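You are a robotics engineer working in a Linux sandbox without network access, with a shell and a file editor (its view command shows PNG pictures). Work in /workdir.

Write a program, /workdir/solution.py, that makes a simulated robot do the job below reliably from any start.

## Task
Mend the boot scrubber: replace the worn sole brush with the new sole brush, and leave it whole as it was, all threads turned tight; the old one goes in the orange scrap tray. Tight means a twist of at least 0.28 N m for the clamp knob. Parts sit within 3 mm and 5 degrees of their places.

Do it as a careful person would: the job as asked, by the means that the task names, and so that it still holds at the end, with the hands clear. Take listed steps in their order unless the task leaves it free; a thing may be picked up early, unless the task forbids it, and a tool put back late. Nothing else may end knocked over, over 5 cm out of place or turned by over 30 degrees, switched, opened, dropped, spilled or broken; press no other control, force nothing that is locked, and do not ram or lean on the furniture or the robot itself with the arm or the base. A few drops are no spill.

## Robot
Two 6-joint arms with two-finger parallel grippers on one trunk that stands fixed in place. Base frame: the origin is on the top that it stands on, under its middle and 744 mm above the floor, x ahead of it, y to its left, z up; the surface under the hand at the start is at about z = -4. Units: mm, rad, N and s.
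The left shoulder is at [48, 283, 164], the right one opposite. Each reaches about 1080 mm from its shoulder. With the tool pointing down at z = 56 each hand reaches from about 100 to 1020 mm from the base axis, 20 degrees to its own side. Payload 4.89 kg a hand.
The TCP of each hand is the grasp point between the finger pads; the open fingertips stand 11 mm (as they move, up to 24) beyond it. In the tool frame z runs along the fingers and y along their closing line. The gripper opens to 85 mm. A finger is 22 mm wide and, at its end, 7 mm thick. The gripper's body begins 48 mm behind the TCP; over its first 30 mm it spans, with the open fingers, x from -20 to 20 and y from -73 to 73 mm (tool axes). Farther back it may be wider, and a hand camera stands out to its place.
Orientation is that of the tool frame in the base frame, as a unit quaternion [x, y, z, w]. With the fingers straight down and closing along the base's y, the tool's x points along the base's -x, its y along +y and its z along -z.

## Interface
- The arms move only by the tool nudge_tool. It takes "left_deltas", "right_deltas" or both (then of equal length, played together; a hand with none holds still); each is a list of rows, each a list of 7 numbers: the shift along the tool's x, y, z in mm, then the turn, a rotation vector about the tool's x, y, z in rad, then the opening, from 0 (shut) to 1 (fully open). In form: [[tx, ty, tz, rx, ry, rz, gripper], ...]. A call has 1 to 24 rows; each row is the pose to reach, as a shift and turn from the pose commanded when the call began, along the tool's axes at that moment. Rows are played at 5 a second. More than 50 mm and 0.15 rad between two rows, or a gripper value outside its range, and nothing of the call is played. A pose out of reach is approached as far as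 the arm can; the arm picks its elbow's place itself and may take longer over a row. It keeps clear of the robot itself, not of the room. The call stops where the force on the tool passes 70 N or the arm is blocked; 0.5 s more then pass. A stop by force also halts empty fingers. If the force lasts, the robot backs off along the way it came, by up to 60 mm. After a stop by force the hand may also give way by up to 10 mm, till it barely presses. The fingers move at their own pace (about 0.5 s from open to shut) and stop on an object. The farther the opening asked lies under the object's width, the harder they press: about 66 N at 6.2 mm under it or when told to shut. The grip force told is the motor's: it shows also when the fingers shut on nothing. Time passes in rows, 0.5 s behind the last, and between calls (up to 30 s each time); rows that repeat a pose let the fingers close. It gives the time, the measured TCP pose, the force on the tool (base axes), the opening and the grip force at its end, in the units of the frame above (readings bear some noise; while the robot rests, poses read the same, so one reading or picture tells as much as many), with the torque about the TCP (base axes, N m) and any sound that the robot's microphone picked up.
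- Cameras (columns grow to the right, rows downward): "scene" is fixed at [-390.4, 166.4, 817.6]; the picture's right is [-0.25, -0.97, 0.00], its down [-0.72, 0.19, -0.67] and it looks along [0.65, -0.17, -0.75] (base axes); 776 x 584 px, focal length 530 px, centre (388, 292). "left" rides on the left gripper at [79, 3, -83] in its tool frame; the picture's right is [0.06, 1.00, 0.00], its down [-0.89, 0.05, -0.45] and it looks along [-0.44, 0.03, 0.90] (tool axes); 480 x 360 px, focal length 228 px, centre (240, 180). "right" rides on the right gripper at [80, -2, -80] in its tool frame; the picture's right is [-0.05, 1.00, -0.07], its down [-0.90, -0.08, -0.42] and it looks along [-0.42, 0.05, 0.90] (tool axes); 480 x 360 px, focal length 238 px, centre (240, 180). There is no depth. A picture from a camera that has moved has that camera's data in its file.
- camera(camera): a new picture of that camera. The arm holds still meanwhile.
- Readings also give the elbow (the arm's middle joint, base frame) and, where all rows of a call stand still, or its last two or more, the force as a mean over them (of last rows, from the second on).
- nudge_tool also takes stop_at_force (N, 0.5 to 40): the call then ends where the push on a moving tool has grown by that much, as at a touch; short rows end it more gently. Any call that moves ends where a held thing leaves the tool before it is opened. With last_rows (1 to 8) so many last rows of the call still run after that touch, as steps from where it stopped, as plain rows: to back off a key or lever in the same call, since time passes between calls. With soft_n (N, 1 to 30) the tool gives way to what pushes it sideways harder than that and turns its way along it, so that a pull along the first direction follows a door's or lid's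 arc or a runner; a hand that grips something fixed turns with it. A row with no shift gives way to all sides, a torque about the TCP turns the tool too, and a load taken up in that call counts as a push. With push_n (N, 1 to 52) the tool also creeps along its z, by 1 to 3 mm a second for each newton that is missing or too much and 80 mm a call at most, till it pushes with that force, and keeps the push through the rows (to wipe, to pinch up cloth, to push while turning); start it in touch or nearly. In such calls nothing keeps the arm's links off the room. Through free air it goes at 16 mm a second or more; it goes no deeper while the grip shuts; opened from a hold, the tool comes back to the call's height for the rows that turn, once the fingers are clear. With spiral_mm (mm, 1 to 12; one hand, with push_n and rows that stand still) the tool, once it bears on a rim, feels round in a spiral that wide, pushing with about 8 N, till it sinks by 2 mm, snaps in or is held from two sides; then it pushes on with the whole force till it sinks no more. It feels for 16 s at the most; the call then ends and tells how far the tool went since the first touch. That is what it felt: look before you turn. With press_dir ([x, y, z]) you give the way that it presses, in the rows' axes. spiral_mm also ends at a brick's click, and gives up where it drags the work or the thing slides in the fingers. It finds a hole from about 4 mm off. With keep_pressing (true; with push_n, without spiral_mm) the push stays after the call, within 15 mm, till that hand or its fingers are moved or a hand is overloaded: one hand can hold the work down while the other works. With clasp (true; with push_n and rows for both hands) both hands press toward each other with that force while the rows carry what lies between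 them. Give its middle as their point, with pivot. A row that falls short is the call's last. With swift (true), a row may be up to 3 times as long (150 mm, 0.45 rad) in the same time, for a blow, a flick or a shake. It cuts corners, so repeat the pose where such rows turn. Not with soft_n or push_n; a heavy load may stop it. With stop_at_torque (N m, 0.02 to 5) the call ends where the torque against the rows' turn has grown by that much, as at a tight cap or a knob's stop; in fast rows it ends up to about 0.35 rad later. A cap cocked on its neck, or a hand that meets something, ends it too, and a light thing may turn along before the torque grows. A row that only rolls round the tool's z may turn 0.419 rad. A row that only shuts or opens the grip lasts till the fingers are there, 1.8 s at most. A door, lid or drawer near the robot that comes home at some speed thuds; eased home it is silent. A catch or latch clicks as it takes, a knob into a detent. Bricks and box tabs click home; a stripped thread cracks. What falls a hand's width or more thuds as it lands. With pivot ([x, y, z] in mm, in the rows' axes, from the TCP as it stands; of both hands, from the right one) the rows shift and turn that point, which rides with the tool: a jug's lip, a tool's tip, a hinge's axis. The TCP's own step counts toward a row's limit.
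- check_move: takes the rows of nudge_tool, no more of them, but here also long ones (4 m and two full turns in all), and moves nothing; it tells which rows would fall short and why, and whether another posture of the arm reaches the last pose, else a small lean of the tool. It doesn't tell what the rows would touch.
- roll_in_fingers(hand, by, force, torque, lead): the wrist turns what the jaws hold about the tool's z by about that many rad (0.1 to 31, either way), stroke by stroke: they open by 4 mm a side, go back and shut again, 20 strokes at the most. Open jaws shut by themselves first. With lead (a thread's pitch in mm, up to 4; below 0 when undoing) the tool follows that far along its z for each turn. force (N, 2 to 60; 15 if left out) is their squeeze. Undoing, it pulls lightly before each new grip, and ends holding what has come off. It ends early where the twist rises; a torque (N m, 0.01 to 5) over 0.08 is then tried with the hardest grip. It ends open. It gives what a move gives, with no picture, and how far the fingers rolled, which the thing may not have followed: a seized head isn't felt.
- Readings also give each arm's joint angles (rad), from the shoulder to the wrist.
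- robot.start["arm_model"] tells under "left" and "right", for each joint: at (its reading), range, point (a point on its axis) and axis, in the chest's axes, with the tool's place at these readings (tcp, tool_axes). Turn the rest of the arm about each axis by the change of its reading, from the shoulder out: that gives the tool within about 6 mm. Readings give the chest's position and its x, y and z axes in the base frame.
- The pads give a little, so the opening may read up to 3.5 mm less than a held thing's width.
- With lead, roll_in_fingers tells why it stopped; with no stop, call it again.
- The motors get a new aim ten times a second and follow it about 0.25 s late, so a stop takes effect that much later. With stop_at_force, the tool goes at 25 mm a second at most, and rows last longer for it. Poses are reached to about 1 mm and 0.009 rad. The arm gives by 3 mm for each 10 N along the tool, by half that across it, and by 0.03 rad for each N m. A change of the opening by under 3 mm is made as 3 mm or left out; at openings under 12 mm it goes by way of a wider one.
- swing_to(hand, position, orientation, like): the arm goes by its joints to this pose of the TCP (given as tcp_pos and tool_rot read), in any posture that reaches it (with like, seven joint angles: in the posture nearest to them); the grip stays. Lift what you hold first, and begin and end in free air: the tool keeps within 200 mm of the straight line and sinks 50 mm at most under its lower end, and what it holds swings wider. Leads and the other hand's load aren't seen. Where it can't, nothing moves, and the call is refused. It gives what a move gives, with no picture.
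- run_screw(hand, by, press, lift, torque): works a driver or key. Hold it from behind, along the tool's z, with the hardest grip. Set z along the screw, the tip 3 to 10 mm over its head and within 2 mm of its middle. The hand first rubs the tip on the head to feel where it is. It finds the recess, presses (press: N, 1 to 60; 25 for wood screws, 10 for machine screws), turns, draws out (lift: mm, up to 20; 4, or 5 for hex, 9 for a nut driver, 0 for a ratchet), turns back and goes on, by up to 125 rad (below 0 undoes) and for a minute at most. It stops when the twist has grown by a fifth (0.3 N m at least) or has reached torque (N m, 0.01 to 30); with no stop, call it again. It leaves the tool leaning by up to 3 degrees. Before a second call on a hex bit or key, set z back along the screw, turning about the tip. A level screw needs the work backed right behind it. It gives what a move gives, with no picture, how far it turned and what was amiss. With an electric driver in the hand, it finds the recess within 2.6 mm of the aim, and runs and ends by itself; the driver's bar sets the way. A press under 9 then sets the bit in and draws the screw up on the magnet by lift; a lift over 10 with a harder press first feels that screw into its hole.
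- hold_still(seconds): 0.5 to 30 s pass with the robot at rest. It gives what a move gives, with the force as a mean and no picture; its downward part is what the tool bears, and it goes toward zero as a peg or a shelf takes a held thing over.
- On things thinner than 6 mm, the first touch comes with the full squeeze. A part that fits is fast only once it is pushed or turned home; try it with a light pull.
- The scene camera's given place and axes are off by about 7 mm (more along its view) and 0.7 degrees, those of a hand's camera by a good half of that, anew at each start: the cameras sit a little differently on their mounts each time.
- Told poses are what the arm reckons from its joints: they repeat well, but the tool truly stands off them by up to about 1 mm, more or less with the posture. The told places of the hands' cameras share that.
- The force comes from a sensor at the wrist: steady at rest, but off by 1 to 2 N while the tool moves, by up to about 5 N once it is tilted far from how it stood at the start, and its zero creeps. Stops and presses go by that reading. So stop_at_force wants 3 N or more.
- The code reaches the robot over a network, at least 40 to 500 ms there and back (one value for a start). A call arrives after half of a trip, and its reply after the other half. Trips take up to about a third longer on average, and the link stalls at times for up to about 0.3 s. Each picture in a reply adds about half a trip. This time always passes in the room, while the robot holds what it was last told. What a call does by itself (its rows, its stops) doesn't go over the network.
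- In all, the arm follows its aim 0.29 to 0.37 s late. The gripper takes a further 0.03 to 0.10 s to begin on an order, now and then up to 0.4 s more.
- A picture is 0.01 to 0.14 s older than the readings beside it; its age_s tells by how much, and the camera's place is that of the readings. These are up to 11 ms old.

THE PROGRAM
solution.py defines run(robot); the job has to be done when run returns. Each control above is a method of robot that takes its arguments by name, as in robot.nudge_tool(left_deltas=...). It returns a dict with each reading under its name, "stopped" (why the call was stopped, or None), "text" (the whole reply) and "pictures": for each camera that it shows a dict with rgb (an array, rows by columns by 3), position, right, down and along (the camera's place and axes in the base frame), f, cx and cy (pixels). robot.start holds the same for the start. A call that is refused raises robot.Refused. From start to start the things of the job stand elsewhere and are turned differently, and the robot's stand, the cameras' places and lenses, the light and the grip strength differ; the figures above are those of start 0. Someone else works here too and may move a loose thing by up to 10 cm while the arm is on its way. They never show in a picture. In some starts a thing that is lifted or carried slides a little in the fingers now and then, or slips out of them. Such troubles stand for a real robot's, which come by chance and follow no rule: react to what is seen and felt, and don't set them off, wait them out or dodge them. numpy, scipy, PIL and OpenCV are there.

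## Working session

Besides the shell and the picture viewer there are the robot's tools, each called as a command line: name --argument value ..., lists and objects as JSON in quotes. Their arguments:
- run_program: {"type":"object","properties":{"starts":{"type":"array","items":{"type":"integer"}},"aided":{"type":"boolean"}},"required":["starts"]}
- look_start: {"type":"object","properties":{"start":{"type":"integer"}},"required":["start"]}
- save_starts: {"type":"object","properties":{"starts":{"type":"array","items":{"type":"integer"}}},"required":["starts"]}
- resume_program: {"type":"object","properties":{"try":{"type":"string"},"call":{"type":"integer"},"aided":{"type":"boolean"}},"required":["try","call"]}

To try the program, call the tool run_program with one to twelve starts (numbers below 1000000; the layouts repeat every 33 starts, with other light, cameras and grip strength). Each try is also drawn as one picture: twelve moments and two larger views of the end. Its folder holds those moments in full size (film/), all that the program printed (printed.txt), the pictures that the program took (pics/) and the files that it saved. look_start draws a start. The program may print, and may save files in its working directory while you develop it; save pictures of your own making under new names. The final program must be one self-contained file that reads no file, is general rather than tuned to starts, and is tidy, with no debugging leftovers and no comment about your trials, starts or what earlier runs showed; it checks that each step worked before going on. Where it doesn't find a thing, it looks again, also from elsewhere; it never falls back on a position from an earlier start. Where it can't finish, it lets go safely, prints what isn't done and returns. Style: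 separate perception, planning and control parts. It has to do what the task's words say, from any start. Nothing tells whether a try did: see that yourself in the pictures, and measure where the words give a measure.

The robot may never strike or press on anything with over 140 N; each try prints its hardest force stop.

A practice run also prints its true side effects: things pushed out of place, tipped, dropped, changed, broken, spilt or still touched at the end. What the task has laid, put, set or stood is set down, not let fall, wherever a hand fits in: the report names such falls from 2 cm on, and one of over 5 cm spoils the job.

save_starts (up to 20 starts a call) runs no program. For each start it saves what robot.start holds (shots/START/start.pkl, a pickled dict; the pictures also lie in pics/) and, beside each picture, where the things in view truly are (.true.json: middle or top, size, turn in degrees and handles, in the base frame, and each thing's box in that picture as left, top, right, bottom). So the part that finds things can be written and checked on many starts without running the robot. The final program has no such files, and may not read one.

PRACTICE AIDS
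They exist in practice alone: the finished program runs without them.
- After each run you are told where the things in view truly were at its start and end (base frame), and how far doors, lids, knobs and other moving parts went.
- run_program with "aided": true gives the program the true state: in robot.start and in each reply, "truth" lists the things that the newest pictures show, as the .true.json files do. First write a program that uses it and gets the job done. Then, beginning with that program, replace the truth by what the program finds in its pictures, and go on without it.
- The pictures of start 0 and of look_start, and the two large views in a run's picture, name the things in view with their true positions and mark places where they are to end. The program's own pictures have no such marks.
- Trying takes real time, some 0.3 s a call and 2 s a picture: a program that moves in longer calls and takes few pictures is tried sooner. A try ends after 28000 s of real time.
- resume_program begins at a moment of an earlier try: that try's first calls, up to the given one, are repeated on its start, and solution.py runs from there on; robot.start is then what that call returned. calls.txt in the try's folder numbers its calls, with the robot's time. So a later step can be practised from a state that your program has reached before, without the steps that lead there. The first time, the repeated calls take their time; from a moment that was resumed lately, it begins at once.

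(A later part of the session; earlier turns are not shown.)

```bash
cd /workdir; cat src/b_parts.py; cat src/e_arm.py; dev/lc.sh 038_start2 305 356
```

```text
def gripper_solids(opening):
    """The fingers, their links and the gripper's body, in the tool frame."""
    tip, half = fingertip_reach(opening), opening / 2
    return mirrored([box("black", 11, (half, half + 1), (tip - 39, tip - 2)),
                     box("robot", 11, (half + 1, half + 7.5), (tip - 39, tip - 3)),
                     box("robot", 7, (half + 7, half + 13.5), (tip - 45, tip - 5)),
                     box("robot", 19, (half - 1, half + 19), (-80, tip - 43)),
                     box("robot", 13, (half + 18, half / 2 + 51), (-95, tip - 52)),
                     box("robot", 33, (0, 42), (-140, -66))], Y)


# The things at their nominal size, each with its origin at its foot.
STUD_X, STUD_TOP, THREAD_LENGTH = 105.0, 127.5, 7.0
POCKET_FLOOR, FRAME_SEAT, BLOCK_SEAT, KNOB_SEAT = 12.0, 26.5, 29.5, 109.5
SHAPES = {
    "base": [box("green", 145, 78, (0, POCKET_FLOOR))] + mirrored(
        mirrored([box("green", (50, 86), (27, 62), (POCKET_FLOOR, FRAME_SEAT))], Y)
        + [box("green", (86, 122), 62, (POCKET_FLOOR, FRAME_SEAT)),
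           cylinder("steel", STUD_X, 0, 4, (FRAME_SEAT, STUD_TOP))], X),
    "worn brush": [box("worn", 85, 25.7, (0, 14.3)), box("bristle", 64, 23, (14.3, 31))],
    "new brush": [box("wood", 85, 26, (0, 14.3)), box("red", 61, 18.5, (14.3, 38))],
    "frame": [box("steel", 65, (-70.2, -67), (3, 34))]
    + mirrored([box("steel", 68, (24.6, 70.2), (2.7, 3))], Y)
    + mirrored([box("steel", (68, 128), 70.2, (2.7, 3)), box("steel", (125, 128), 61, (3, 23)),
                cylinder("black", STUD_X, 0, 4.3, (-0.05, 3.05))], X),
    "side brush": [box("wood", 19, 60, (0, 80)), box("bristle", (19, 54.5), 53.5, (30, 62)),
                   cylinder("black", 0, 0, 4.2, (-0.05, 80.05))],
    "knob": [cylinder("grey", 0, 0, 16.4, (9, 24)), cylinder("brass", 0, 0, 12, (0, 9)),
             cylinder("black", 0, 0, 3.7, (-0.05, 24.05))]
    + [cylinder("grey", 13.4 * np.cos(angle), 13.4 * np.sin(angle), 6, (9, 24)) for angle in np.arange(6) * np.pi / 3],
    "tray": [box("orange", 52, 111.5, (0, 4))]
    + mirrored([box("orange", (50, 55), 111, (26, 36)), box("orange", (50, 52), 111.5, (3, 26))], X)
    + mirrored([box("orange", 50, (109.5, 116), (26, 36)), box("orange", 52, (109.5, 111.5), (3, 26))], Y),
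    "leaflet": [box("paper", 210, (0, 2), (0, 306)).placed(pose(rotation=turn(-np.pi / 6 * X))),
                box("paper", 210, (0, 193), (0, 2))],
    "mast": [cylinder("robot", 0, 0, 55, (-10, 45)), cylinder("robot", 0, 0, 44, (45, 86)),
             box("robot", (-132, 74), 27, (86, 105)),
             cylinder("robot", 0, 0, 27, (0, 900)).placed(pose((-4, 0, 104), turn(-0.24 * Y)))]
    + mirrored([box("robot", (-46, 166), (314, 526), (-14, -12))], Y),
    "fingers": gripper_solids(FULL_OPENING),
}
SYMMETRY = {"knob": 6, "worn brush": 2, "new brush": 2, "tray": 2}

# What sits where on the base, from the bottom up.
SEATS = [("worn brush", flat_pose(0, 0, POCKET_FLOOR, 0)), ("frame", flat_pose(0, 0, FRAME_SEAT, 0)),
         ("side brush", flat_pose(-STUD_X, 0, BLOCK_SEAT, 0)), ("side brush", flat_pose(STUD_X, 0, BLOCK_SEAT, np.pi)),
         ("knob", flat_pose(-STUD_X, 0, KNOB_SEAT, 0)), ("knob", flat_pose(STUD_X, 0, KNOB_SEAT, 0))]
SHAPES["scrubber"] = SHAPES["base"][:1] + [solid.placed(seat) for kind, seat in SEATS for solid in SHAPES[kind]
                                           if solid.half[:2].max() > 15]


@dataclass(eq=False)
class Thing:
    kind: str
    frame: np.ndarray
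    scale: float = 1.0
    seat: np.ndarray = None
    stretch: float = 0.0

    def solids(self):
        return [solid.placed(self.frame, self.scale * (1 + self.stretch * Y)) for solid in SHAPES[self.kind]]

    def gaps(self, spheres, enough=30.0):
        """The gap to each sphere; gaps that are wide enough are not worked out."""
        solids, gaps = self.solids(), np.full(spheres.shape[:-1], enough)
        radius = max(np.linalg.norm(solid.frame[:3, 3] - self.frame[:3, 3]) + np.linalg.norm(solid.half)
                     for solid in solids)
        near = np.linalg.norm(spheres[..., :3] - self.frame[:3, 3], axis=-1) - spheres[..., 3] < radius + enough
        if near.any():
            gaps[near] = np.min([solid.distance(spheres[near][:, :3]) for solid in solids], 0) - spheres[near][:, 3]
        return np.minimum(gaps, enough)

    def points(self, spacing):
        return np.concatenate([solid.lattice(spacing) for solid in self.solids()])

    def hull(self):
        """Small spheres spread over the surface."""
        points = np.concatenate([solid.lattice(18) for solid in self.solids() if solid.half[:2].max() > 10])
        return np.pad(points, ((0, 0), (0, 1)), constant_values=1)

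    @property
    def middle(self):
        corners = self.at(np.eye(4)).points(1e3)
        return apply(self.frame, (corners.min(0) + corners.max(0)) / 2)

    @property
    def bottom(self):
        return self.points(1e3)[:, 2].min()

    def at(self, frame):
        return replace(self, frame=frame)

    def alike(self):
        """The poses in which the thing looks and fits as it does now."""
        count = SYMMETRY.get(self.kind, 1)
        return [self.frame @ flat_pose(0, 0, 0, 2 * np.pi * k / count) for k in range(count)]

    def like(self, frame):
        """Of those poses, the one that is turned most like this frame."""
        return min(self.alike(), key=lambda own: gap_between(own, frame)[1])

    def turned(self, yaw):
        """The thing turned about the vertical through its middle."""
        return self.at(flat_pose(*self.middle, yaw) @ shifted(self.frame, -self.middle))

    def laid(self, spot, rotation):
        """The thing with these axes, resting on the spot."""
        loose = self.at(pose(rotation=rotation))
        return self.at(pose(spot - np.append(loose.middle[:2], loose.bottom), rotation))


# =============================================================================
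# Control
# =============================================================================

class Link:
    """The robot together with its newest readings."""

    def __init__(self, robot):
        self.robot, self.readings = robot, dict(robot.start)

    def call(self, control, **arguments):
        try:
            reply = getattr(self.robot, control)(**arguments)
        except self.robot.Refused as refusal:
            raise Trouble(f"the robot refused a move ({refusal})") from refusal
        self.readings.update(reply)
        return reply


class Arm:
    """One arm: where it was last told to be, what it holds, and its plain moves."""
    ROWS, STRIDE, TWIST, ROLL = 21, 46.0, 0.14, 0.41

    def __init__(self, link, side):
        self.link, self.side, self.lens = link, side, Lens()
        self.kinematics = Kinematics(link.readings["arm_model"][side], np.array(link.readings["chest position"]))
        self.aim, self.opening = self.tool, min(self.width, FULL_OPENING)
        self.part = self.grip = None
        self.refused = []

    @property
    def load(self):
        """The held part in the tool frame."""
        return self.part and self.part.at(inverse(self.grip.tool))

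    @property
    def carried(self):
        """The held part where it is now."""
        return self.part.at(self.tool @ self.load.frame)

    def reading(self, name):
        return np.array(self.link.readings[f"{self.side}_{name}"], float)

    @property
    def tool(self):
        return pose(self.reading("tcp_pos"), Rotation.from_quat(self.reading("tool_rot")).as_matrix())

    @property
    def width(self):
        return float(self.reading("width"))

    def spheres(self, tools, opening, load=None):
        """The spheres of the arm, hand and load at each tool pose, and which poses are in reach."""
        carried = hand_spheres(opening)
        if load is not None:
            carried = np.concatenate([carried, load.hull()])
        postures, reached = self.kinematics.solve(tools)
        return self.kinematics.spheres(postures, carried), reached

    def body(self):
        return self.spheres(self.tool, self.width, self.load)[0][0]

    def play(self, tools, openings=None, **options):
        """Play poses as the rows of one call.  Only the stops asked for in the options may end it early."""
        openings = np.broadcast_to(self.opening if openings is None else openings, len(tools))
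        rows = [np.concatenate([*step_between(self.aim, tool), [np.clip(opening / FULL_OPENING, 0, 1)]]).tolist()
                for tool, opening in zip(tools, openings)]
        reply = self.link.call("nudge_tool", **{f"{self.side}_deltas": rows}, **options)
        stopped = reply["stopped"]
        short = "out of reach" in reply["text"] and not stopped and not coincide(self.tool, tools[-1], 3)
        self.refused += tools[-1:] * short
        self.opening = float(openings[-1])
        self.aim = self.tool if stopped or short or "push_n" in options else tools[-1]
        if self.part and ("left the tool" in (stopped or "") or not self.grip.fits(self.width)):
            self.part.frame = self.carried.frame
            lost, self.part = self.part, None
            raise Trouble(f"the {lost.kind} slipped out of the fingers")
        if short:
            raise OutOfReach(f"the {self.side} arm did not get where it was sent")
        if stopped and not options:
            raise Trouble(f"the {self.side} arm was stopped ({stopped})")
        return reply

    def follow(self, tools, opening=None, **options):
        """Play any number of poses; tell whether a stop ended them."""
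        return any(self.play(tools[first:first + self.ROWS], opening, **options)["stopped"]
                   for first in range(0, len(tools), self.ROWS))

    def travel(self, legs, opening=None):
        """Follow finely spaced legs of a route in rows that are as long as allowed."""
        tools = [self.aim]
        for leg in legs:
            for tool, following in zip(leg, leg[1:] + [None]):
                ahead = (np.inf, np.inf) if following is None else gap_between(tools[-1], following)
                if (ahead[0] > self.STRIDE or ahead[1] > self.TWIST) and not coincide(tools[-1], tool, 0.1):
                    tools += straight_line(tools[-1], tool, self.STRIDE, self.TWIST)
        self.follow(tools[1:], opening)

    def move(self, goal, opening=None, stride=30.0, **options):
        return self.follow(straight_line(self.aim, goal, stride, self.TWIST), opening, **options)

    def settle(self, goal, opening=None):
        """Move through free air till the measured pose is the goal."""
        for _ in range(3):
            self.aim = self.tool
            self.move(goal, opening)
            distance, angle = gap_between(self.tool, goal)
            if distance < 0.6 and angle < 0.006:
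                break

    def feel(self, rise, force, stride=5.0):
        """Move up or down till the push grows by the force; tell whether it did."""
        return self.move(shifted(self.aim, rise * Z), stride=stride, stop_at_force=force)

    def set_opening(self, opening):
        self.play([self.aim] * 2, opening)

    def rolled(self, angle, rise=0.0, stride=ROLL):
        """Poses that roll the tool anticlockwise, as seen from above, while it rises."""
        count = int(np.ceil(abs(angle) / stride))
        return [self.aim @ flat_pose(0, 0, -rise * k / count, -angle * k / count) for k in range(1, count + 1)]


def move_together(link, arms, goals):
    """Take both open hands in straight lines to their goals."""
    steps = [np.concatenate(step_between(arm.tool, goal)) for arm, goal in zip(arms, goals)]
    count = max(len(straight_line(arm.tool, goal, Arm.STRIDE, Arm.TWIST)) for arm, goal in zip(arms, goals))
    rows = {f"{arm.side}_deltas": [(step * k / count).tolist() + [1.0] for k in range(1, count + 1)]
            for arm, step in zip(arms, steps)}
    reply = link.call("nudge_tool", **rows)
    for arm in arms:
        arm.aim, arm.opening = arm.tool, FULL_OPENING
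    if reply["stopped"]:
        raise Trouble(f"the arms were stopped ({reply['stopped']})")


[305 735s] l 1 [0.6 -0.1 0.4] g 48 -> [415.9 477.8 103.0] F [-0.3 -0.1 0.0] T [0.02 0.02 0.01] w 48.4 0.3 
[306 736s] l 6 [-13.8 0. 24.8] g 48 force 7 -> [416.3 478.1 75.0] F [-0.1 -0.1 -0.2] T [-0.01 0.06 0.01] w 48.4 0.1 
[307 736s] look left
[307 736s] track True side brush err [0.5 1.6 -0.2] yaw -0.1 tilt 179.0/180 sup 0.95 85
[308 739s] l 2 g 0 -> [416.4 478.2 75.2] F [-0.02 0.17 0.44] T [-0.02 -0.01 0.04] w 35.5 89.6 
[309 744s] l 20 [46.6 -1. -83.4] g 0 force 30.5 -> [416.2 478.0 170.7] F [0.0 -0.4 -4.1] T [0.03 0.02 -0.03] w 35.5 89.1 
[310 745s] l 1 [14.4 -0.3 -25.7] g 0 -> [416.2 477.2 199.6] F [-0.6 0.1 -4.3] T [-0.06 -0.07 0.02] w 35.5 89.9 
[311 745s] look left
[311 745s] held side brush err [1.1 0.7 -0.4] yaw 0.2 tilt 178.7/180 
[311 745s] journey left [366.2 500.3 183.7] [[1] [1] [2 69 2]] 0.1s
[312 750s] l 21 [-25. 49. 4.7] rz 2.45 g 0 -> [366.8 497.3 183.0] F [-0.3 -2.0 -2.4] T [0.4 0.19 0.11] w 35.5 89.7 
[313 751s] l 2 [0.9 0.2 -2.6] rz 0.21 g 0 -> [365.9 499.5 183.3] F [-0.4 -1.8 -1.8] T [0.45 0.24 0.14] w 35.5 89.7 
[314 751s] look left
[314 751s] held side brush err [-2.3 2.3 1.1] yaw 0.1 tilt 90.1/92 
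[315 753s] l 3 [69.2 0.5 39.5] g 0 -> [366.7 500.9 104.2] F [-0.6 -2.0 -1.5] T [0.49 0.22 0.18] w 35.5 89.9 
[316 754s] l 1 [0.3 -0.7 0.5] g 0 -> [365.8 499.7 103.7] F [-0.7 -1.5 -1.8] T [0.43 0.21 0.16] w 35.5 89.6 
[317 754s] l 1 [0.2 0.7 -0.2] g 0 -> [366.5 500.4 103.9] F [-0.3 -1.4 -1.8] T [0.41 0.22 0.1] w 35.5 90.0 
[318 757s] l 8 [32. 0. 18.5] g 0 force 10.5 -> [366.3 500.6 66.3] F [-0.7 -1.6 -1.9] T [0.42 0.2 0.17] w 35.5 90.3 
[319 758s] l 9 [15.6 0. 9.] g 0 force 8.5 -> [365.8 500.4 59.6] F [-0.7 -1.8 -1.8] T [0.39 0.19 0.17] w 35.5 89.1 stopped 6 (left) F changed by as much as was asked; the 
[320 760s] l 2 g 42 -> [365.8 500.5 59.7] F [-0.69 -1.66 1.03] T [0.29 0.14 0.12] w 43.3 0.0 
[321 762s] l 5 [-108.6 -0.2 -61.8] g 42 -> [366.5 499.6 184.0] F [-0.6 -1.2 1.1] T [0.24 0.09 0.11] w 43.3 0.0 
[321 762s] PRINT Trying agai the side brush has not stayed as it was put.
[322 763s] l 2 g 51 -> [366.6 499.6 183.9] F [-0.49 -1.48 0.83] T [0.21 0.08 0.08] w 51.1 0.1 
[323 767s] l 16 [-65.1 0. -38.] g 51 force 30 -> [366.7 500.0 259.8] F [-0.6 -1.3 0.8] T [0.21 0.06 0.12] w 51.1 0.1 
[323 767s] journey left [375.7 461.7 213.7] [[1] [1] [2 91 2]] 0.0s
[324 768s] r 1 [0.1 0.3 -0.2] g 10 -> [354.5 -360.4 399.8] F [-0.1 0.6 0.7] T [-0.08 -0.03 -0.01] w 10.1 0.0 
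[325 772s] l 16 [20.6 -10.8 55.4] rz -1.32 g 85 -> [376.2 462.4 214.6] F [0.2 -0.1 -1.0] T [0.02 0.01 -0.01] w 85.0 0.1 
[326 772s] look left
[326 772s] journey left [400.8 447.4 213.7] [[1] [1] [2 33 2]] 0.0s
[327 774s] l 8 [-14.9 -24.7 2.3] rz -1.09 g 85 -> [401.1 447.3 214.5] F [0.6 0.7 0.0] T [-0.13 0.07 -0.01] w 85.0 0.1 
[328 774s] look left
[328 774s] journey left [400.8 502.6 213.7] [[1] [1] [2 55 2]] 0.0s
[329 779s] l 21 [-41.7 -1.2 8.1] rz 2.48 g 85 -> [401.0 490.0 212.4] F [0.0 0.6 -0.3] T [-0.08 0.02 -0.01] w 85.0 0.0 
[330 781s] l 6 [9.9 7.9 -2.8] rz 0.71 g 85 -> [401.3 502.8 214.3] F [0.1 0.1 -0.6] T [-0.04 0.03 -0.02] w 85.0 0.0 
[331 781s] look left
[331 781s] identify True 3 side brush err [0.8 0.5 -0.4] yaw -0.6 tilt 89.8/90 sup 0.90 234 6.4s
[331 781s] PLAN side brush None 0.0s
[331 781s] journey left [405.5 430.6 212.3] [[1] [1] [2 55 2]] 0.0s
[331 781s] PLAN side brush ('left' array([0. 32.6 78.]) 'cost 369' 'to' array([385.6 466.7 -0.5])) 0.2s
[331 781s] leads_on True
[331 781s] DETOUR side brush left 0 1.1s
[331 781s] journey left [405.5 430.6 212.3] [[1] [1] [2 55 2]] 0.0s
[332 791s] l 7 [-70.9 6.8 12.2] rz -0.54 g 85 -> [405.9 430.8 212.9] F [1.3 0.7 1.5] T [-0.23 0.07 0.1] w 85.0 0.1 
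[333 791s] look left
[333 791s] track True side brush err [1.3 -0.3 -0.4] yaw -0.0 tilt 89.8/90 sup 0.99 36
[334 793s] l 3 [-37.1 -0.2 63.] rz -0.01 g 48 -> [405.7 430.0 139.4] F [1.5 1.0 2.1] T [-0.29 0.06 0.13] w 49.1 0.0 
[335 794s] l 1 [-0.2 1. -0.6] g 48 -> [407.1 430.1 139.6] F [1.5 0.5 1.5] T [-0.2 0.08 0.11] w 49.1 0.1 
[336 796s] l 11 [-26.1 -0. 45.6] g 48 force 7 -> [408.1 430.1 117.8] F [1.5 0.2 0.9] T [-0.18 0.06 0.06] w 49.1 0.0 stopped 7 (left) F changed by as much as was asked; th
[336 796s] PRINT Trying agai the fingers met something on their way to the side brush.
[337 798s] l 2 g 57 -> [408.1 430.2 117.9] F [1.47 0.6 0.99] T [-0.2 0.08 0.09] w 57.3 0.1 
[338 802s] l 21 [51.8 0. -91.3] g 57 force 30 -> [407.2 429.4 223.4] F [1.3 1.0 0.9] T [-0.21 0.08 0.11] w 57.3 0.0 
[339 804s] l 7 [17.3 0. -30.4] g 57 force 30 -> [407.4 429.6 258.2] F [1.3 0.6 1.3] T [-0.2 0.07 0.09] w 57.3 0.5 
[339 804s] journey left [377. 460.5 213.7] [[1] [1] [2 61 2]] 0.0s
[340 806s] r 1 [0.1 0.3 -0.2] g 10 -> [354.5 -360.4 399.8] F [0.1 0.5 0.5] T [-0.09 0.01 -0.01] w 10.1 0.0 
[341 809s] l 13 [14.7 -11.3 59.] rz -1.54 g 85 -> [376.6 460.8 214.6] F [1.1 -0.3 0.0] T [0.04 0.12 0.01] w 85.0 0.0 
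[342 809s] look left
[342 809s] journey left [402.1 446.1 213.7] [[1] [1] [2 33 2]] 0.0s
[343 812s] l 8 [-14.9 -24.7 2.3] rz -1.09 g 85 -> [401.8 445.7 213.9] F [0.7 0.2 0.1] T [-0.06 0.09 0.01] w 85.0 0.1 
[344 812s] look left
[344 812s] journey left [402.1 501.4 213.7] [[1] [1] [2 55 2]] 0.0s
[345 817s] l 21 [-41.7 -1.2 8.1] rz 2.48 g 85 -> [401.6 488.0 212.4] F [0.3 0.1 -0.5] T [-0.02 0.05 -0.02] w 85.0 0.2 
[346 818s] l 6 [9.9 7.9 -2.8] rz 0.71 g 85 -> [402.0 501.3 214.1] F [0.3 -0.2 -0.7] T [0.01 0.07 -0.03] w 85.0 0.1 
[347 818s] look left
[347 818s] identify True 3 side brush err [0.8 -0.1 -0.5] yaw -0.1 tilt 89.9/90 sup 0.90 234 5.8s
[347 818s] PLAN side brush None 0.0s
[347 818s] journey left [406.1 431.1 189.2] [[1] [1] [2 53 2]] 0.0s
[347 818s] PLAN side brush ('left' array([0. 9.7 78.]) 'cost 370' 'to' array([385.6 466.7 -0.5])) 0.2s
[347 818s] leads_on True
[347 818s] DETOUR side brush left 0 1.1s
[347 818s] journey left [406.1 431.1 189.2] [[1] [1] [2 53 2]] 0.0s
[348 828s] l 8 [-65.7 6.1 34.7] rz -0.55 g 85 -> [405.9 430.3 189.9] F [1.1 0.4 1.0] T [-0.15 0.05 0.07] w 85.0 0.0 
[349 828s] look left
[349 828s] track True side brush err [1.2 -0.7 -0.5] yaw 0.6 tilt 89.9/90 sup 0.99 40
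[350 830s] l 2 [-25.6 0.9 43.3] rz -0.01 g 48 -> [406.4 431.4 138.8] F [1.1 0.3 1.8] T [-0.17 0.03 0.09] w 49.1 0.2 
[351 831s] l 1 [-0.5 0.4 -1.2] rz -0.01 g 48 -> [407.0 430.5 139.9] F [1.1 1.1 1.2] T [-0.23 0.04 0.1] w 49.1 0.1 
[352 832s] l 1 [-0.1 0.4 0.3] rz 0.01 g 48 -> [408.5 430.4 139.9] F [1.3 1.3 1.7] T [-0.31 0.06 0.13] w 49.1 0.1 
[353 834s] l 16 [-37.6 -0. 65.4] g 48 force 7 -> [408.6 430.5 117.9] F [1.7 0.9 1.4] T [-0.27 0.09 0.12] w 49.1 0.1 stopped 7 (left) F changed by as much as was asked; th
[353 834s] PRINT Trying agai the fingers met something on their way to the side brush.
[354 835s] l 2 g 57 -> [408.6 430.5 117.9] F [1.53 0.88 1.34] T [-0.2 0.09 0.11] w 57.3 0.2 
[355 840s] l 21 [52.8 -0. -90.8] g 57 force 30 -> [407.8 430.7 223.2] F [1.3 0.9 1.5] T [-0.24 0.06 0.09] w 57.3 0.0 
[356 842s] l 7 [17.6 0. -30.3] g 57 force 30 -> [408.1 430.6 258.3] F [1.2 0.5 1.1] T [-0.17 0.07 0.07] w 57.3 0.2 
[356 842s] journey left [377. 461.1 213.7] [[1] [1] [2 61 2]] 0.0s
```

```bash
cd /workdir; cat src/d_kinematics.py; python3 dev/ov.py 038_start2 333 349; cat dev/ov.py | head -40
```

```text
# =============================================================================
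# Planning
# =============================================================================

def hand_spheres(opening):
    """The gripper and its camera as spheres (x, y, z, radius) in the tool frame."""
    tip, half = fingertip_reach(opening), opening / 2
    finger = [(x, half + 3.8, tip - 4, 3.9) for x in (-7, 7)]
    finger += [(x, half + 6.7, tip - back, 6.7) for x in (-4.5, 4.5) for back in (13, 24, 35)]
    finger += [(x, half + 8, tip - 47, 10) for x in (-10, 10)]
    finger += [(0, half + 23, tip - 54, 13), (0, 0.6 * half + 36, -54, 14), (0, 0.25 * half + 47, -72, 18),
               (0, 0.4 * half + 16, -62, 20)]
    body = [(0, 0, -75, 24), (0, 0, -100, 40), (0, 0, -130, 42), (55, 0, -115, 20), (84, -9, -92, 24), (84, 9, -92, 24)]
    return np.concatenate([finger, np.multiply(finger, (1, -1, 1, 1)), body])


def lowest_point(tool, opening):
    spheres = hand_spheres(opening)
    return (apply(tool, spheres[:, :3])[:, 2] - spheres[:, 3]).min()


def sphere_gaps(moving, still):
    """For each set of moving spheres, the least gap to the still ones."""
    distances = np.linalg.norm(moving[..., :, None, :3] - still[..., None, :, :3], axis=-1)
    return (distances - moving[..., :, None, 3] - still[..., None, :, 3]).min((-1, -2))


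class Kinematics:
    """One arm in its elbow-up posture.

    A posture is (heading, shoulder, elbow, wrist slope, lean, roll).  Between
    two postures with the tool upright, a straight line keeps it upright.
    """
    LIMIT_MARGIN = 0.11
    # Where the spheres of each piece end in the list of an arm's spheres.
    COLUMN, SHOULDER, UPPER_ARM, ELBOW, FOREARM, LINKS = 3, 6, 15, 18, 31, 38

    def __init__(self, model, chest):
        points = np.array(model["point"], float) + chest
        across = np.array(model["axis"][1], float)

        def in_plane(vector):
            return float(np.linalg.norm(vector - across * (vector @ across)))

        self.base = points[0]
        self.sign = np.sign(self.base[1])
        self.upper = in_plane(points[3] - points[1])
        self.fore = in_plane(points[4] - points[3])
        self.offset = abs((points[5] - points[0]) @ across)
        self.wrist = abs((points[6] - points[5]) @ np.array(model["axis"][5]))
        self.hand = abs((np.array(model["tcp"]) + chest - points[5]) @ np.array(model["axis"][6]))
        self.limits = np.array(model["range"], float)[[0, 1, 3, 4, 6]] + [self.LIMIT_MARGIN, -self.LIMIT_MARGIN]

    def _axes(self, heading):
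        zero = np.zeros_like(heading)
        return (np.stack([np.cos(heading), np.sin(heading), zero], -1),
                self.sign * np.stack([np.sin(heading), -np.cos(heading), zero], -1))

    def solve(self, tools):
        """Postures for an array of tool poses, and which of them are in reach."""
        tools = np.asarray(tools).reshape(-1, 4, 4)
        along = tools[:, :3, 2]
        centre = tools[:, :3, 3] - self.hand * along - self.base
        radius = np.maximum(np.hypot(centre[:, 0], centre[:, 1]), 1e-6)
        heading = wrapped(np.arctan2(centre[:, 1], centre[:, 0])
                          + self.sign * np.arcsin(np.minimum(self.offset / radius, 1)))
        ahead, inward = self._axes(heading)
        slope = np.arctan2((along * ahead).sum(1), -along[:, 2])
        lean = np.arcsin(np.clip((along * inward).sum(1), -1, 1))
        out = (centre * ahead).sum(1) - self.wrist * np.cos(slope)
        up = centre[:, 2] - self.wrist * np.sin(slope)
        cosine = (out ** 2 + up ** 2 - self.upper ** 2 - self.fore ** 2) / (2 * self.upper * self.fore)
        elbow = np.arccos(np.clip(cosine, -1, 1))
        shoulder = np.arctan2(out, up) - np.arctan2(self.fore * np.sin(elbow), self.upper + self.fore * np.cos(elbow))
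        link = ahead * np.cos(slope)[:, None] + Z * np.sin(slope)[:, None]
        roll = np.arctan2((link * tools[:, :3, 1]).sum(1), -(link * tools[:, :3, 0]).sum(1))
        joints = np.stack([heading, shoulder, elbow, shoulder + elbow + slope, roll], -1)
        reached = ((joints >= self.limits[:, 0]) & (joints <= self.limits[:, 1])).all(1)
        reached &= (radius > self.offset + 20) & (np.abs(lean) < 1.2) & (elbow > 0.3)
        return np.stack([heading, shoulder, elbow, slope, lean, roll], -1), reached

    def _chain(self, postures):
        heading, shoulder, elbow, slope, lean, roll = (a[:, None] for a in np.reshape(postures, (-1, 6)).T)
        ahead, inward = self._axes(heading[:, 0])
        knee = self.base + self.upper * (ahead * np.sin(shoulder) + Z * np.cos(shoulder))
        wrist = knee + self.fore * (ahead * np.sin(shoulder + elbow) + Z * np.cos(shoulder + elbow))
        link = ahead * np.cos(slope) + Z * np.sin(slope)
        centre = wrist + self.offset * inward + self.wrist * link
        along = (ahead * np.sin(slope) - Z * np.cos(slope)) * np.cos(lean) + inward * np.sin(lean)
        x_axis = -link * np.cos(roll) - np.cross(along, link) * np.sin(roll)
        tools = np.tile(np.eye(4), (len(ahead), 1, 1))
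        tools[:, :3] = np.stack([x_axis, np.cross(along, x_axis), along, centre + self.hand * along], -1)
        return inward, knee, wrist, centre, tools

    def tools(self, postures):
        return self._chain(postures)[-1]

    def swing(self, first, second, drawn_in):
        """Tool poses between two: all joints move at once, or else the base turns while the arm is drawn in."""
        ends = self.solve([first, second])[0]
        via = ends.mean(0)
        if drawn_in:
            near, far = np.argsort([np.linalg.norm(tool[:2, 3] - self.base[:2]) for tool in (first, second)])
            via = np.append(ends[far, 0], ends[near, 1:])
        postures = [ends[0]]
        for goal in (via, ends[1]):
            length = np.abs(goal - postures[-1]) @ [700, 500, 400, 300, 300, 150]
            postures += list(np.linspace(postures[-1], goal, int(length / 18) + 2)[1:])
        return list(self.tools(postures))

    @classmethod
    def with_berth(cls, spheres):
        """An arm's spheres with the extra room that the other arm has to leave round its upper arm and elbow."""
        index = np.arange(spheres.shape[-2])
        return spheres + np.outer((index >= cls.SHOULDER) & (index < cls.ELBOW), (0, 0, 0, 28))

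    def spheres(self, postures, carried):
        """For each posture the spheres of the links, followed by the carried ones (given in the tool frame)."""
        inward, knee, wrist, centre, tools = self._chain(postures)
        base, along = self.base + 0 * knee, tools[:, :3, 2]
        links = [(base - 130 * Z, base, 3, 72), (base + 50 * inward, base + 155 * inward, 3, 64),
                 (base + 138 * inward, knee + 138 * inward, 9, 54), (knee + 25 * inward, knee + 150 * inward, 3, 62),
                 (knee + 7 * inward, wrist + 7 * inward, 10, 43), (wrist - 13 * inward, wrist + 90 * inward, 3, 45),
                 (wrist + self.offset * inward, centre, 3, 47), (centre - 20 * along, centre + 85 * along, 4, 43)]
        balls = [np.concatenate([start + (end - start) * t, np.full((len(knee), 1), radius)], 1)
                 for start, end, count, radius in links for t in np.linspace(0, 1, count)]
        centres = np.einsum("pij,nj->pni", tools[:, :3, :3], carried[:, :3]) + tools[:, None, :3, 3]
        return np.hstack([np.stack(balls, 1), np.dstack([centres, np.tile(carried[:, 3], (len(tools), 1))])])



"""python3 dev/ov.py RUN_startN n1 n2 ... : overlays of believed things before the picture"""
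import sys; sys.path.insert(0,'/workdir/dev')
from data import *
globals().update(load_src())
ims=[]; run=None
for a in sys.argv[1:]:
    if '_' in a: run=a; continue
    s=shots_of(run,[int(a.rstrip('c'))])[0]
    ims.append(cv2.resize(class_picture(s.view),None,fx=1.5,fy=1.5) if a.endswith('c') else overlay(s.view,[t for t in s.things if t.kind not in('mast',)]+([s.load] if s.load else []),k=1.5))
tile(ims,min(2,len(ims)))
```

View /workdir/view/a.png

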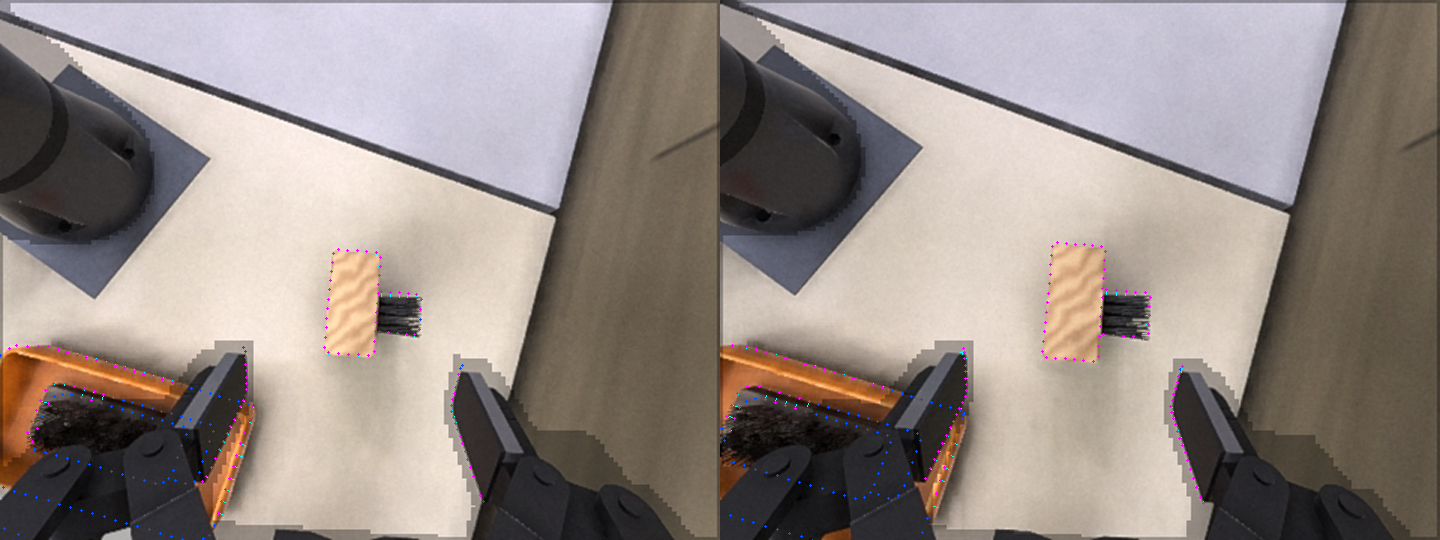

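```bash
cd /workdir; cat src/a_geometry.py | sed -n 1,125p; cat dev/ed.py; cat dev/x_lay.py; grep -c . runs/038_start2/printed.txt; dev/lc.sh 038_start2 356 520 | grep -E "PLAN side brush \(|met some|stopped" | cut -c1-150
```

```text
"""Mend the boot scrubber: swap its worn sole brush for the new one.

The file has four parts: geometry (shapes of the parts), perception (what the
hand cameras show), planning (reach, clearance, grasps, parking) and control
(moves, skills and the job).  Units are mm, rad and N; poses are 4 x 4 matrices.
"""
import itertools
from contextlib import contextmanager, suppress
from dataclasses import dataclass, field, replace
from functools import cached_property, partial

import cv2
import numpy as np
from numpy.linalg import inv as inverse
from scipy import ndimage
from scipy.spatial.transform import Rotation

# =============================================================================
# Geometry
# =============================================================================

SIDES = ("left", "right")
X, Y, Z = np.eye(3)
FULL_OPENING = 85.0


class Trouble(Exception):
    """A step did not work out."""


class OutOfReach(Trouble):
    """An arm stopped short of where it was sent, to keep clear of the robot itself."""


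def pose(position=(0, 0, 0), rotation=None):
    result = np.eye(4)
    result[:3, 3] = position
    if rotation is not None:
        result[:3, :3] = rotation
    return result


def turn(vector):
    return Rotation.from_rotvec(vector).as_matrix()


def flat_pose(x, y, z, yaw):
    return pose((x, y, z), turn(yaw * Z))


def pointing_down(yaw, pitch=0.0):
    """Tool axes with the fingers down; a positive pitch brings the camera over them."""
    return turn(yaw * Z) @ np.diag([-1.0, 1.0, -1.0]) @ turn(pitch * Y)


def apply(frame, points):
    return np.asarray(points, float) @ frame[:3, :3].T + frame[:3, 3]


def shifted(frame, offset):
    return pose(frame[:3, 3] + offset, frame[:3, :3])


def yaw_of(frame):
    return float(np.arctan2(frame[1, 0], frame[0, 0]))


def tilt_of(frame):
    return float(np.arccos(np.clip(frame[2, 2], -1, 1)))


def step_between(first, second):
    """Shift and rotation vector from one pose to another, in the first one's axes."""
    step = inverse(first) @ second
    return step[:3, 3], Rotation.from_matrix(step[:3, :3]).as_rotvec()


def gap_between(first, second):
    """Distance and angle between two poses."""
    return tuple(float(np.linalg.norm(part)) for part in step_between(first, second))


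def coincide(first, second, tolerance=5.0):
    """Whether two poses put the points within 100 mm of them in about the same places."""
    return np.dot(gap_between(first, second), (1, 100)) < tolerance


def straight_line(first, second, stride, twist=0.13):
    """Evenly spaced poses after the first up to the second."""
    shift, spin = step_between(first, second)
    count = int(max(1, np.ceil(np.linalg.norm(shift) / stride), np.ceil(np.linalg.norm(spin) / twist)))
    return [first @ pose(shift * k / count, turn(spin * k / count)) for k in range(1, count + 1)]


def ray(frame, way, length):
    """Poses from this one on along a way."""
    return [shifted(frame, run * way) for run in np.linspace(0, length, 9)]


def unit(vectors):
    return vectors / np.maximum(np.linalg.norm(vectors, axis=-1, keepdims=True), 1e-9)


def wrapped(angle, period=2 * np.pi):
    return (angle + period / 2) % period - period / 2


def grid(xs, ys, z):
    return np.stack(np.meshgrid(xs, ys, [float(z)], indexing="ij"), -1)[:, :, 0]


def fingertip_reach(opening):
    """How far the fingertips stand beyond the TCP: they swing outward as they shut."""
    return np.sqrt(57.0 ** 2 - (opening / 2 - 6.2) ** 2) - 33.0


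@dataclass
class Solid:
    """A box or, if round, a cylinder about its own z."""
    frame: np.ndarray
    half: np.ndarray
    colour: str = "table"
    round: bool = False

    def placed(self, frame, scale=1.0):
def sub(path, *pairs):
    p='/workdir/src/'+path if not path.startswith('/') else path; s=open(p).read()
    for a,b in zip(pairs[::2],pairs[1::2]):
        assert s.count(a)==1,(path,s.count(a),a[:80]); s=s.replace(a,b)
    open(p,'w').write(s)
def between(path,a,b,new):
    """replace from the start of a up to (not including) b (None: end of file)"""
    p='/workdir/src/'+path; s=open(p).read(); assert s.count(a)==1,(path,s.count(a),a)
    i=s.index(a); j=len(s) if b is None else s.index(b,i+1); open(p,'w').write(s[:i]+new+s[j:])

def _lay(self, part, tip):
    pl = self.planner
    try:
        if tip is None:
            print('HARNESS shove', part.kind); self.shove(part, [self.scene.seat_of(part)], self.scene.assembly)
        else:
            for f in (1, 0.85, 0.7):
                plan = pl.transfer(part, pl.parking(part, part.frame[:3, 3], f * tip), grips=grips_for(part, f * tip, any_grips(part)))
                if plan: break
            print('HARNESS lay', part.kind, f * tip, bool(plan))
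            if not plan: return
            self.take(part, plan.arm, plan.grip); self.put(plan.arm, lambda: plan.targets)
    except Trouble as t: _log('HARNESS', t)
    try: self.back_off()
    except Trouble as t: _log('HARNESS', t); self.back_off()
    self.find_again(part); print('HARNESS now', _err(part), part.frame[2, :3])
_mount0 = Mender.mount
def _mount(self, part):
    k = int(abs(self.link.robot.start['left_tcp_pos'][0] + self.link.robot.start['right_tcp_pos'][1]) * 10 + 0.5) % 2
    first = not any(t.kind == part.kind for t in self.scene.assembly); E = np.pi / 2 * X
    script = {'new brush': [[None], [1.75 * X]][k], 'frame': [[], [None]][k], 'knob': [1.1 * X, np.pi * X][:first * (k + 1)],
              'side brush': [[[E, np.pi / 2 * Y], [0.66 * Y, None]], [[E, -np.pi / 2 * Y], [E, np.pi * X]]][k][first]}[part.kind]
    for tip in script: _lay(self, part, tip)
    _mount0(self, part)
Mender.mount = _mount
20
[364 856s] PLAN side brush ('left' array([0. -13.1 78.]) 'cost 371' 'to' array([385.6 466.7 -0.5])) 0.2s
[370 871s] l 20 [-49.5 -0. 85.1] g 48 force 7 -> [408.5 430.8 117.7] F [1.3 0.2 0.9] T [-0.19 0.06 0.07] w 49.1 0.0 stopped 7 (left) F changed by as m
[370 871s] PRINT Trying agai the fingers met something on their way to the side brush.
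[381 894s] PLAN side brush ('left' array([0. -13.1 78.]) 'cost 370' 'to' array([385.6 466.7 -0.5])) 0.3s
[388 916s] l 20 [49.2 0. 85.1] g 48 force 7 -> [407.4 433.4 119.6] F [2.4 0.1 2.4] T [-0.19 0.04 0.08] w 49.1 0.6 stopped 6 (left) F changed by as muc
[388 916s] PRINT Trying agai the fingers met something on their way to the side brush.
[399 939s] PLAN side brush ('left' array([0. 32.6 78.]) 'cost 369' 'to' array([385.6 466.7 -0.5])) 0.3s
[406 962s] l 11 [26.1 0. 45.6] g 48 force 7 -> [407.8 432.1 118.7] F [1.2 0.7 2.3] T [-0.18 0.01 0.08] w 49.1 0.1 stopped 7 (left) F changed by as muc
[406 962s] PRINT Trying agai the fingers met something on their way to the side brush.
[417 984s] PLAN side brush ('left' array([0. 9.7 78.]) 'cost 369' 'to' array([385.6 466.7 -0.5])) 0.3s
[424 1007s] l 16 [37.4 0. 65.5] g 48 force 7 -> [407.4 432.2 119.3] F [2.0 0.9 2.5] T [-0.32 0.02 0.09] w 49.1 0.1 stopped 7 (left) F changed by as mu
[424 1007s] PRINT Trying agai the fingers met something on their way to the side brush.
[435 1029s] PLAN side brush ('left' array([0. 55.4 78.]) 'cost 454' 'to' array([385.6 466.7 -0.5])) 0.3s
[441 1045s] l 6 [-14.8 -0. 25.8] g 48 force 7 -> [408.3 432.0 118.4] F [2.4 -0.1 2.1] T [-0.2 0.04 0.05] w 49.1 0.2 stopped 6 (left) F changed by as m
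[441 1045s] PRINT Trying agai the fingers met something on their way to the side brush.
[452 1067s] PLAN side brush ('left' array([0. 55.4 78.]) 'cost 453' 'to' array([385.6 466.7 -0.5])) 0.3s
[459 1090s] l 6 [14.7 0. 25.8] g 48 force 7 -> [407.8 432.5 119.1] F [1.5 0.1 2.8] T [-0.21 0.01 0.09] w 48.4 0.6 stopped 6 (left) F changed by as muc
[459 1090s] PRINT Trying agai the fingers met something on their way to the side brush.
[470 1113s] PLAN side brush ('left' array([0. 52.6 81.7]) 'cost 535' 'to' array([385.6 466.7 -0.5])) 0.3s
[476 1129s] l 7 [-23. -0. 23.1] g 48 force 7 -> [409.8 430.9 114.3] F [1.9 -0.2 3.7] T [-0.38 -0.1 0.15] w 48.4 0.0 stopped 7 (left) F changed by as m
[476 1129s] PRINT Trying agai the fingers met something on their way to the side brush.
[487 1152s] PLAN side brush ('left' array([0. 52.6 81.7]) 'cost 535' 'to' array([385.6 466.7 -0.5])) 0.3s
[492 1172s] l 7 [23. 0. 23.1] g 48 force 7 -> [409.4 429.9 112.6] F [1.7 0.5 2.9] T [-0.36 -0.06 0.16] w 48.4 0.0 stopped 7 (left) F changed by as muc
[492 1172s] PRINT Trying agai the fingers met something on their way to the side brush.
[503 1195s] PLAN side brush ('left' array([0. -30.5 78.]) 'cost 401' 'to' array([385.6 466.7 -0.5])) 0.3s
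[508 1210s] l 21 [-50.4 -0. 87.7] g 48 force 7 -> [409.4 433.4 118.3] F [1.8 0.8 2.6] T [-0.24 -0.01 0.07] w 49.1 0.5 stopped 7 (left) F changed by as
[508 1210s] PRINT Trying agai the fingers met something on their way to the side brush.
```

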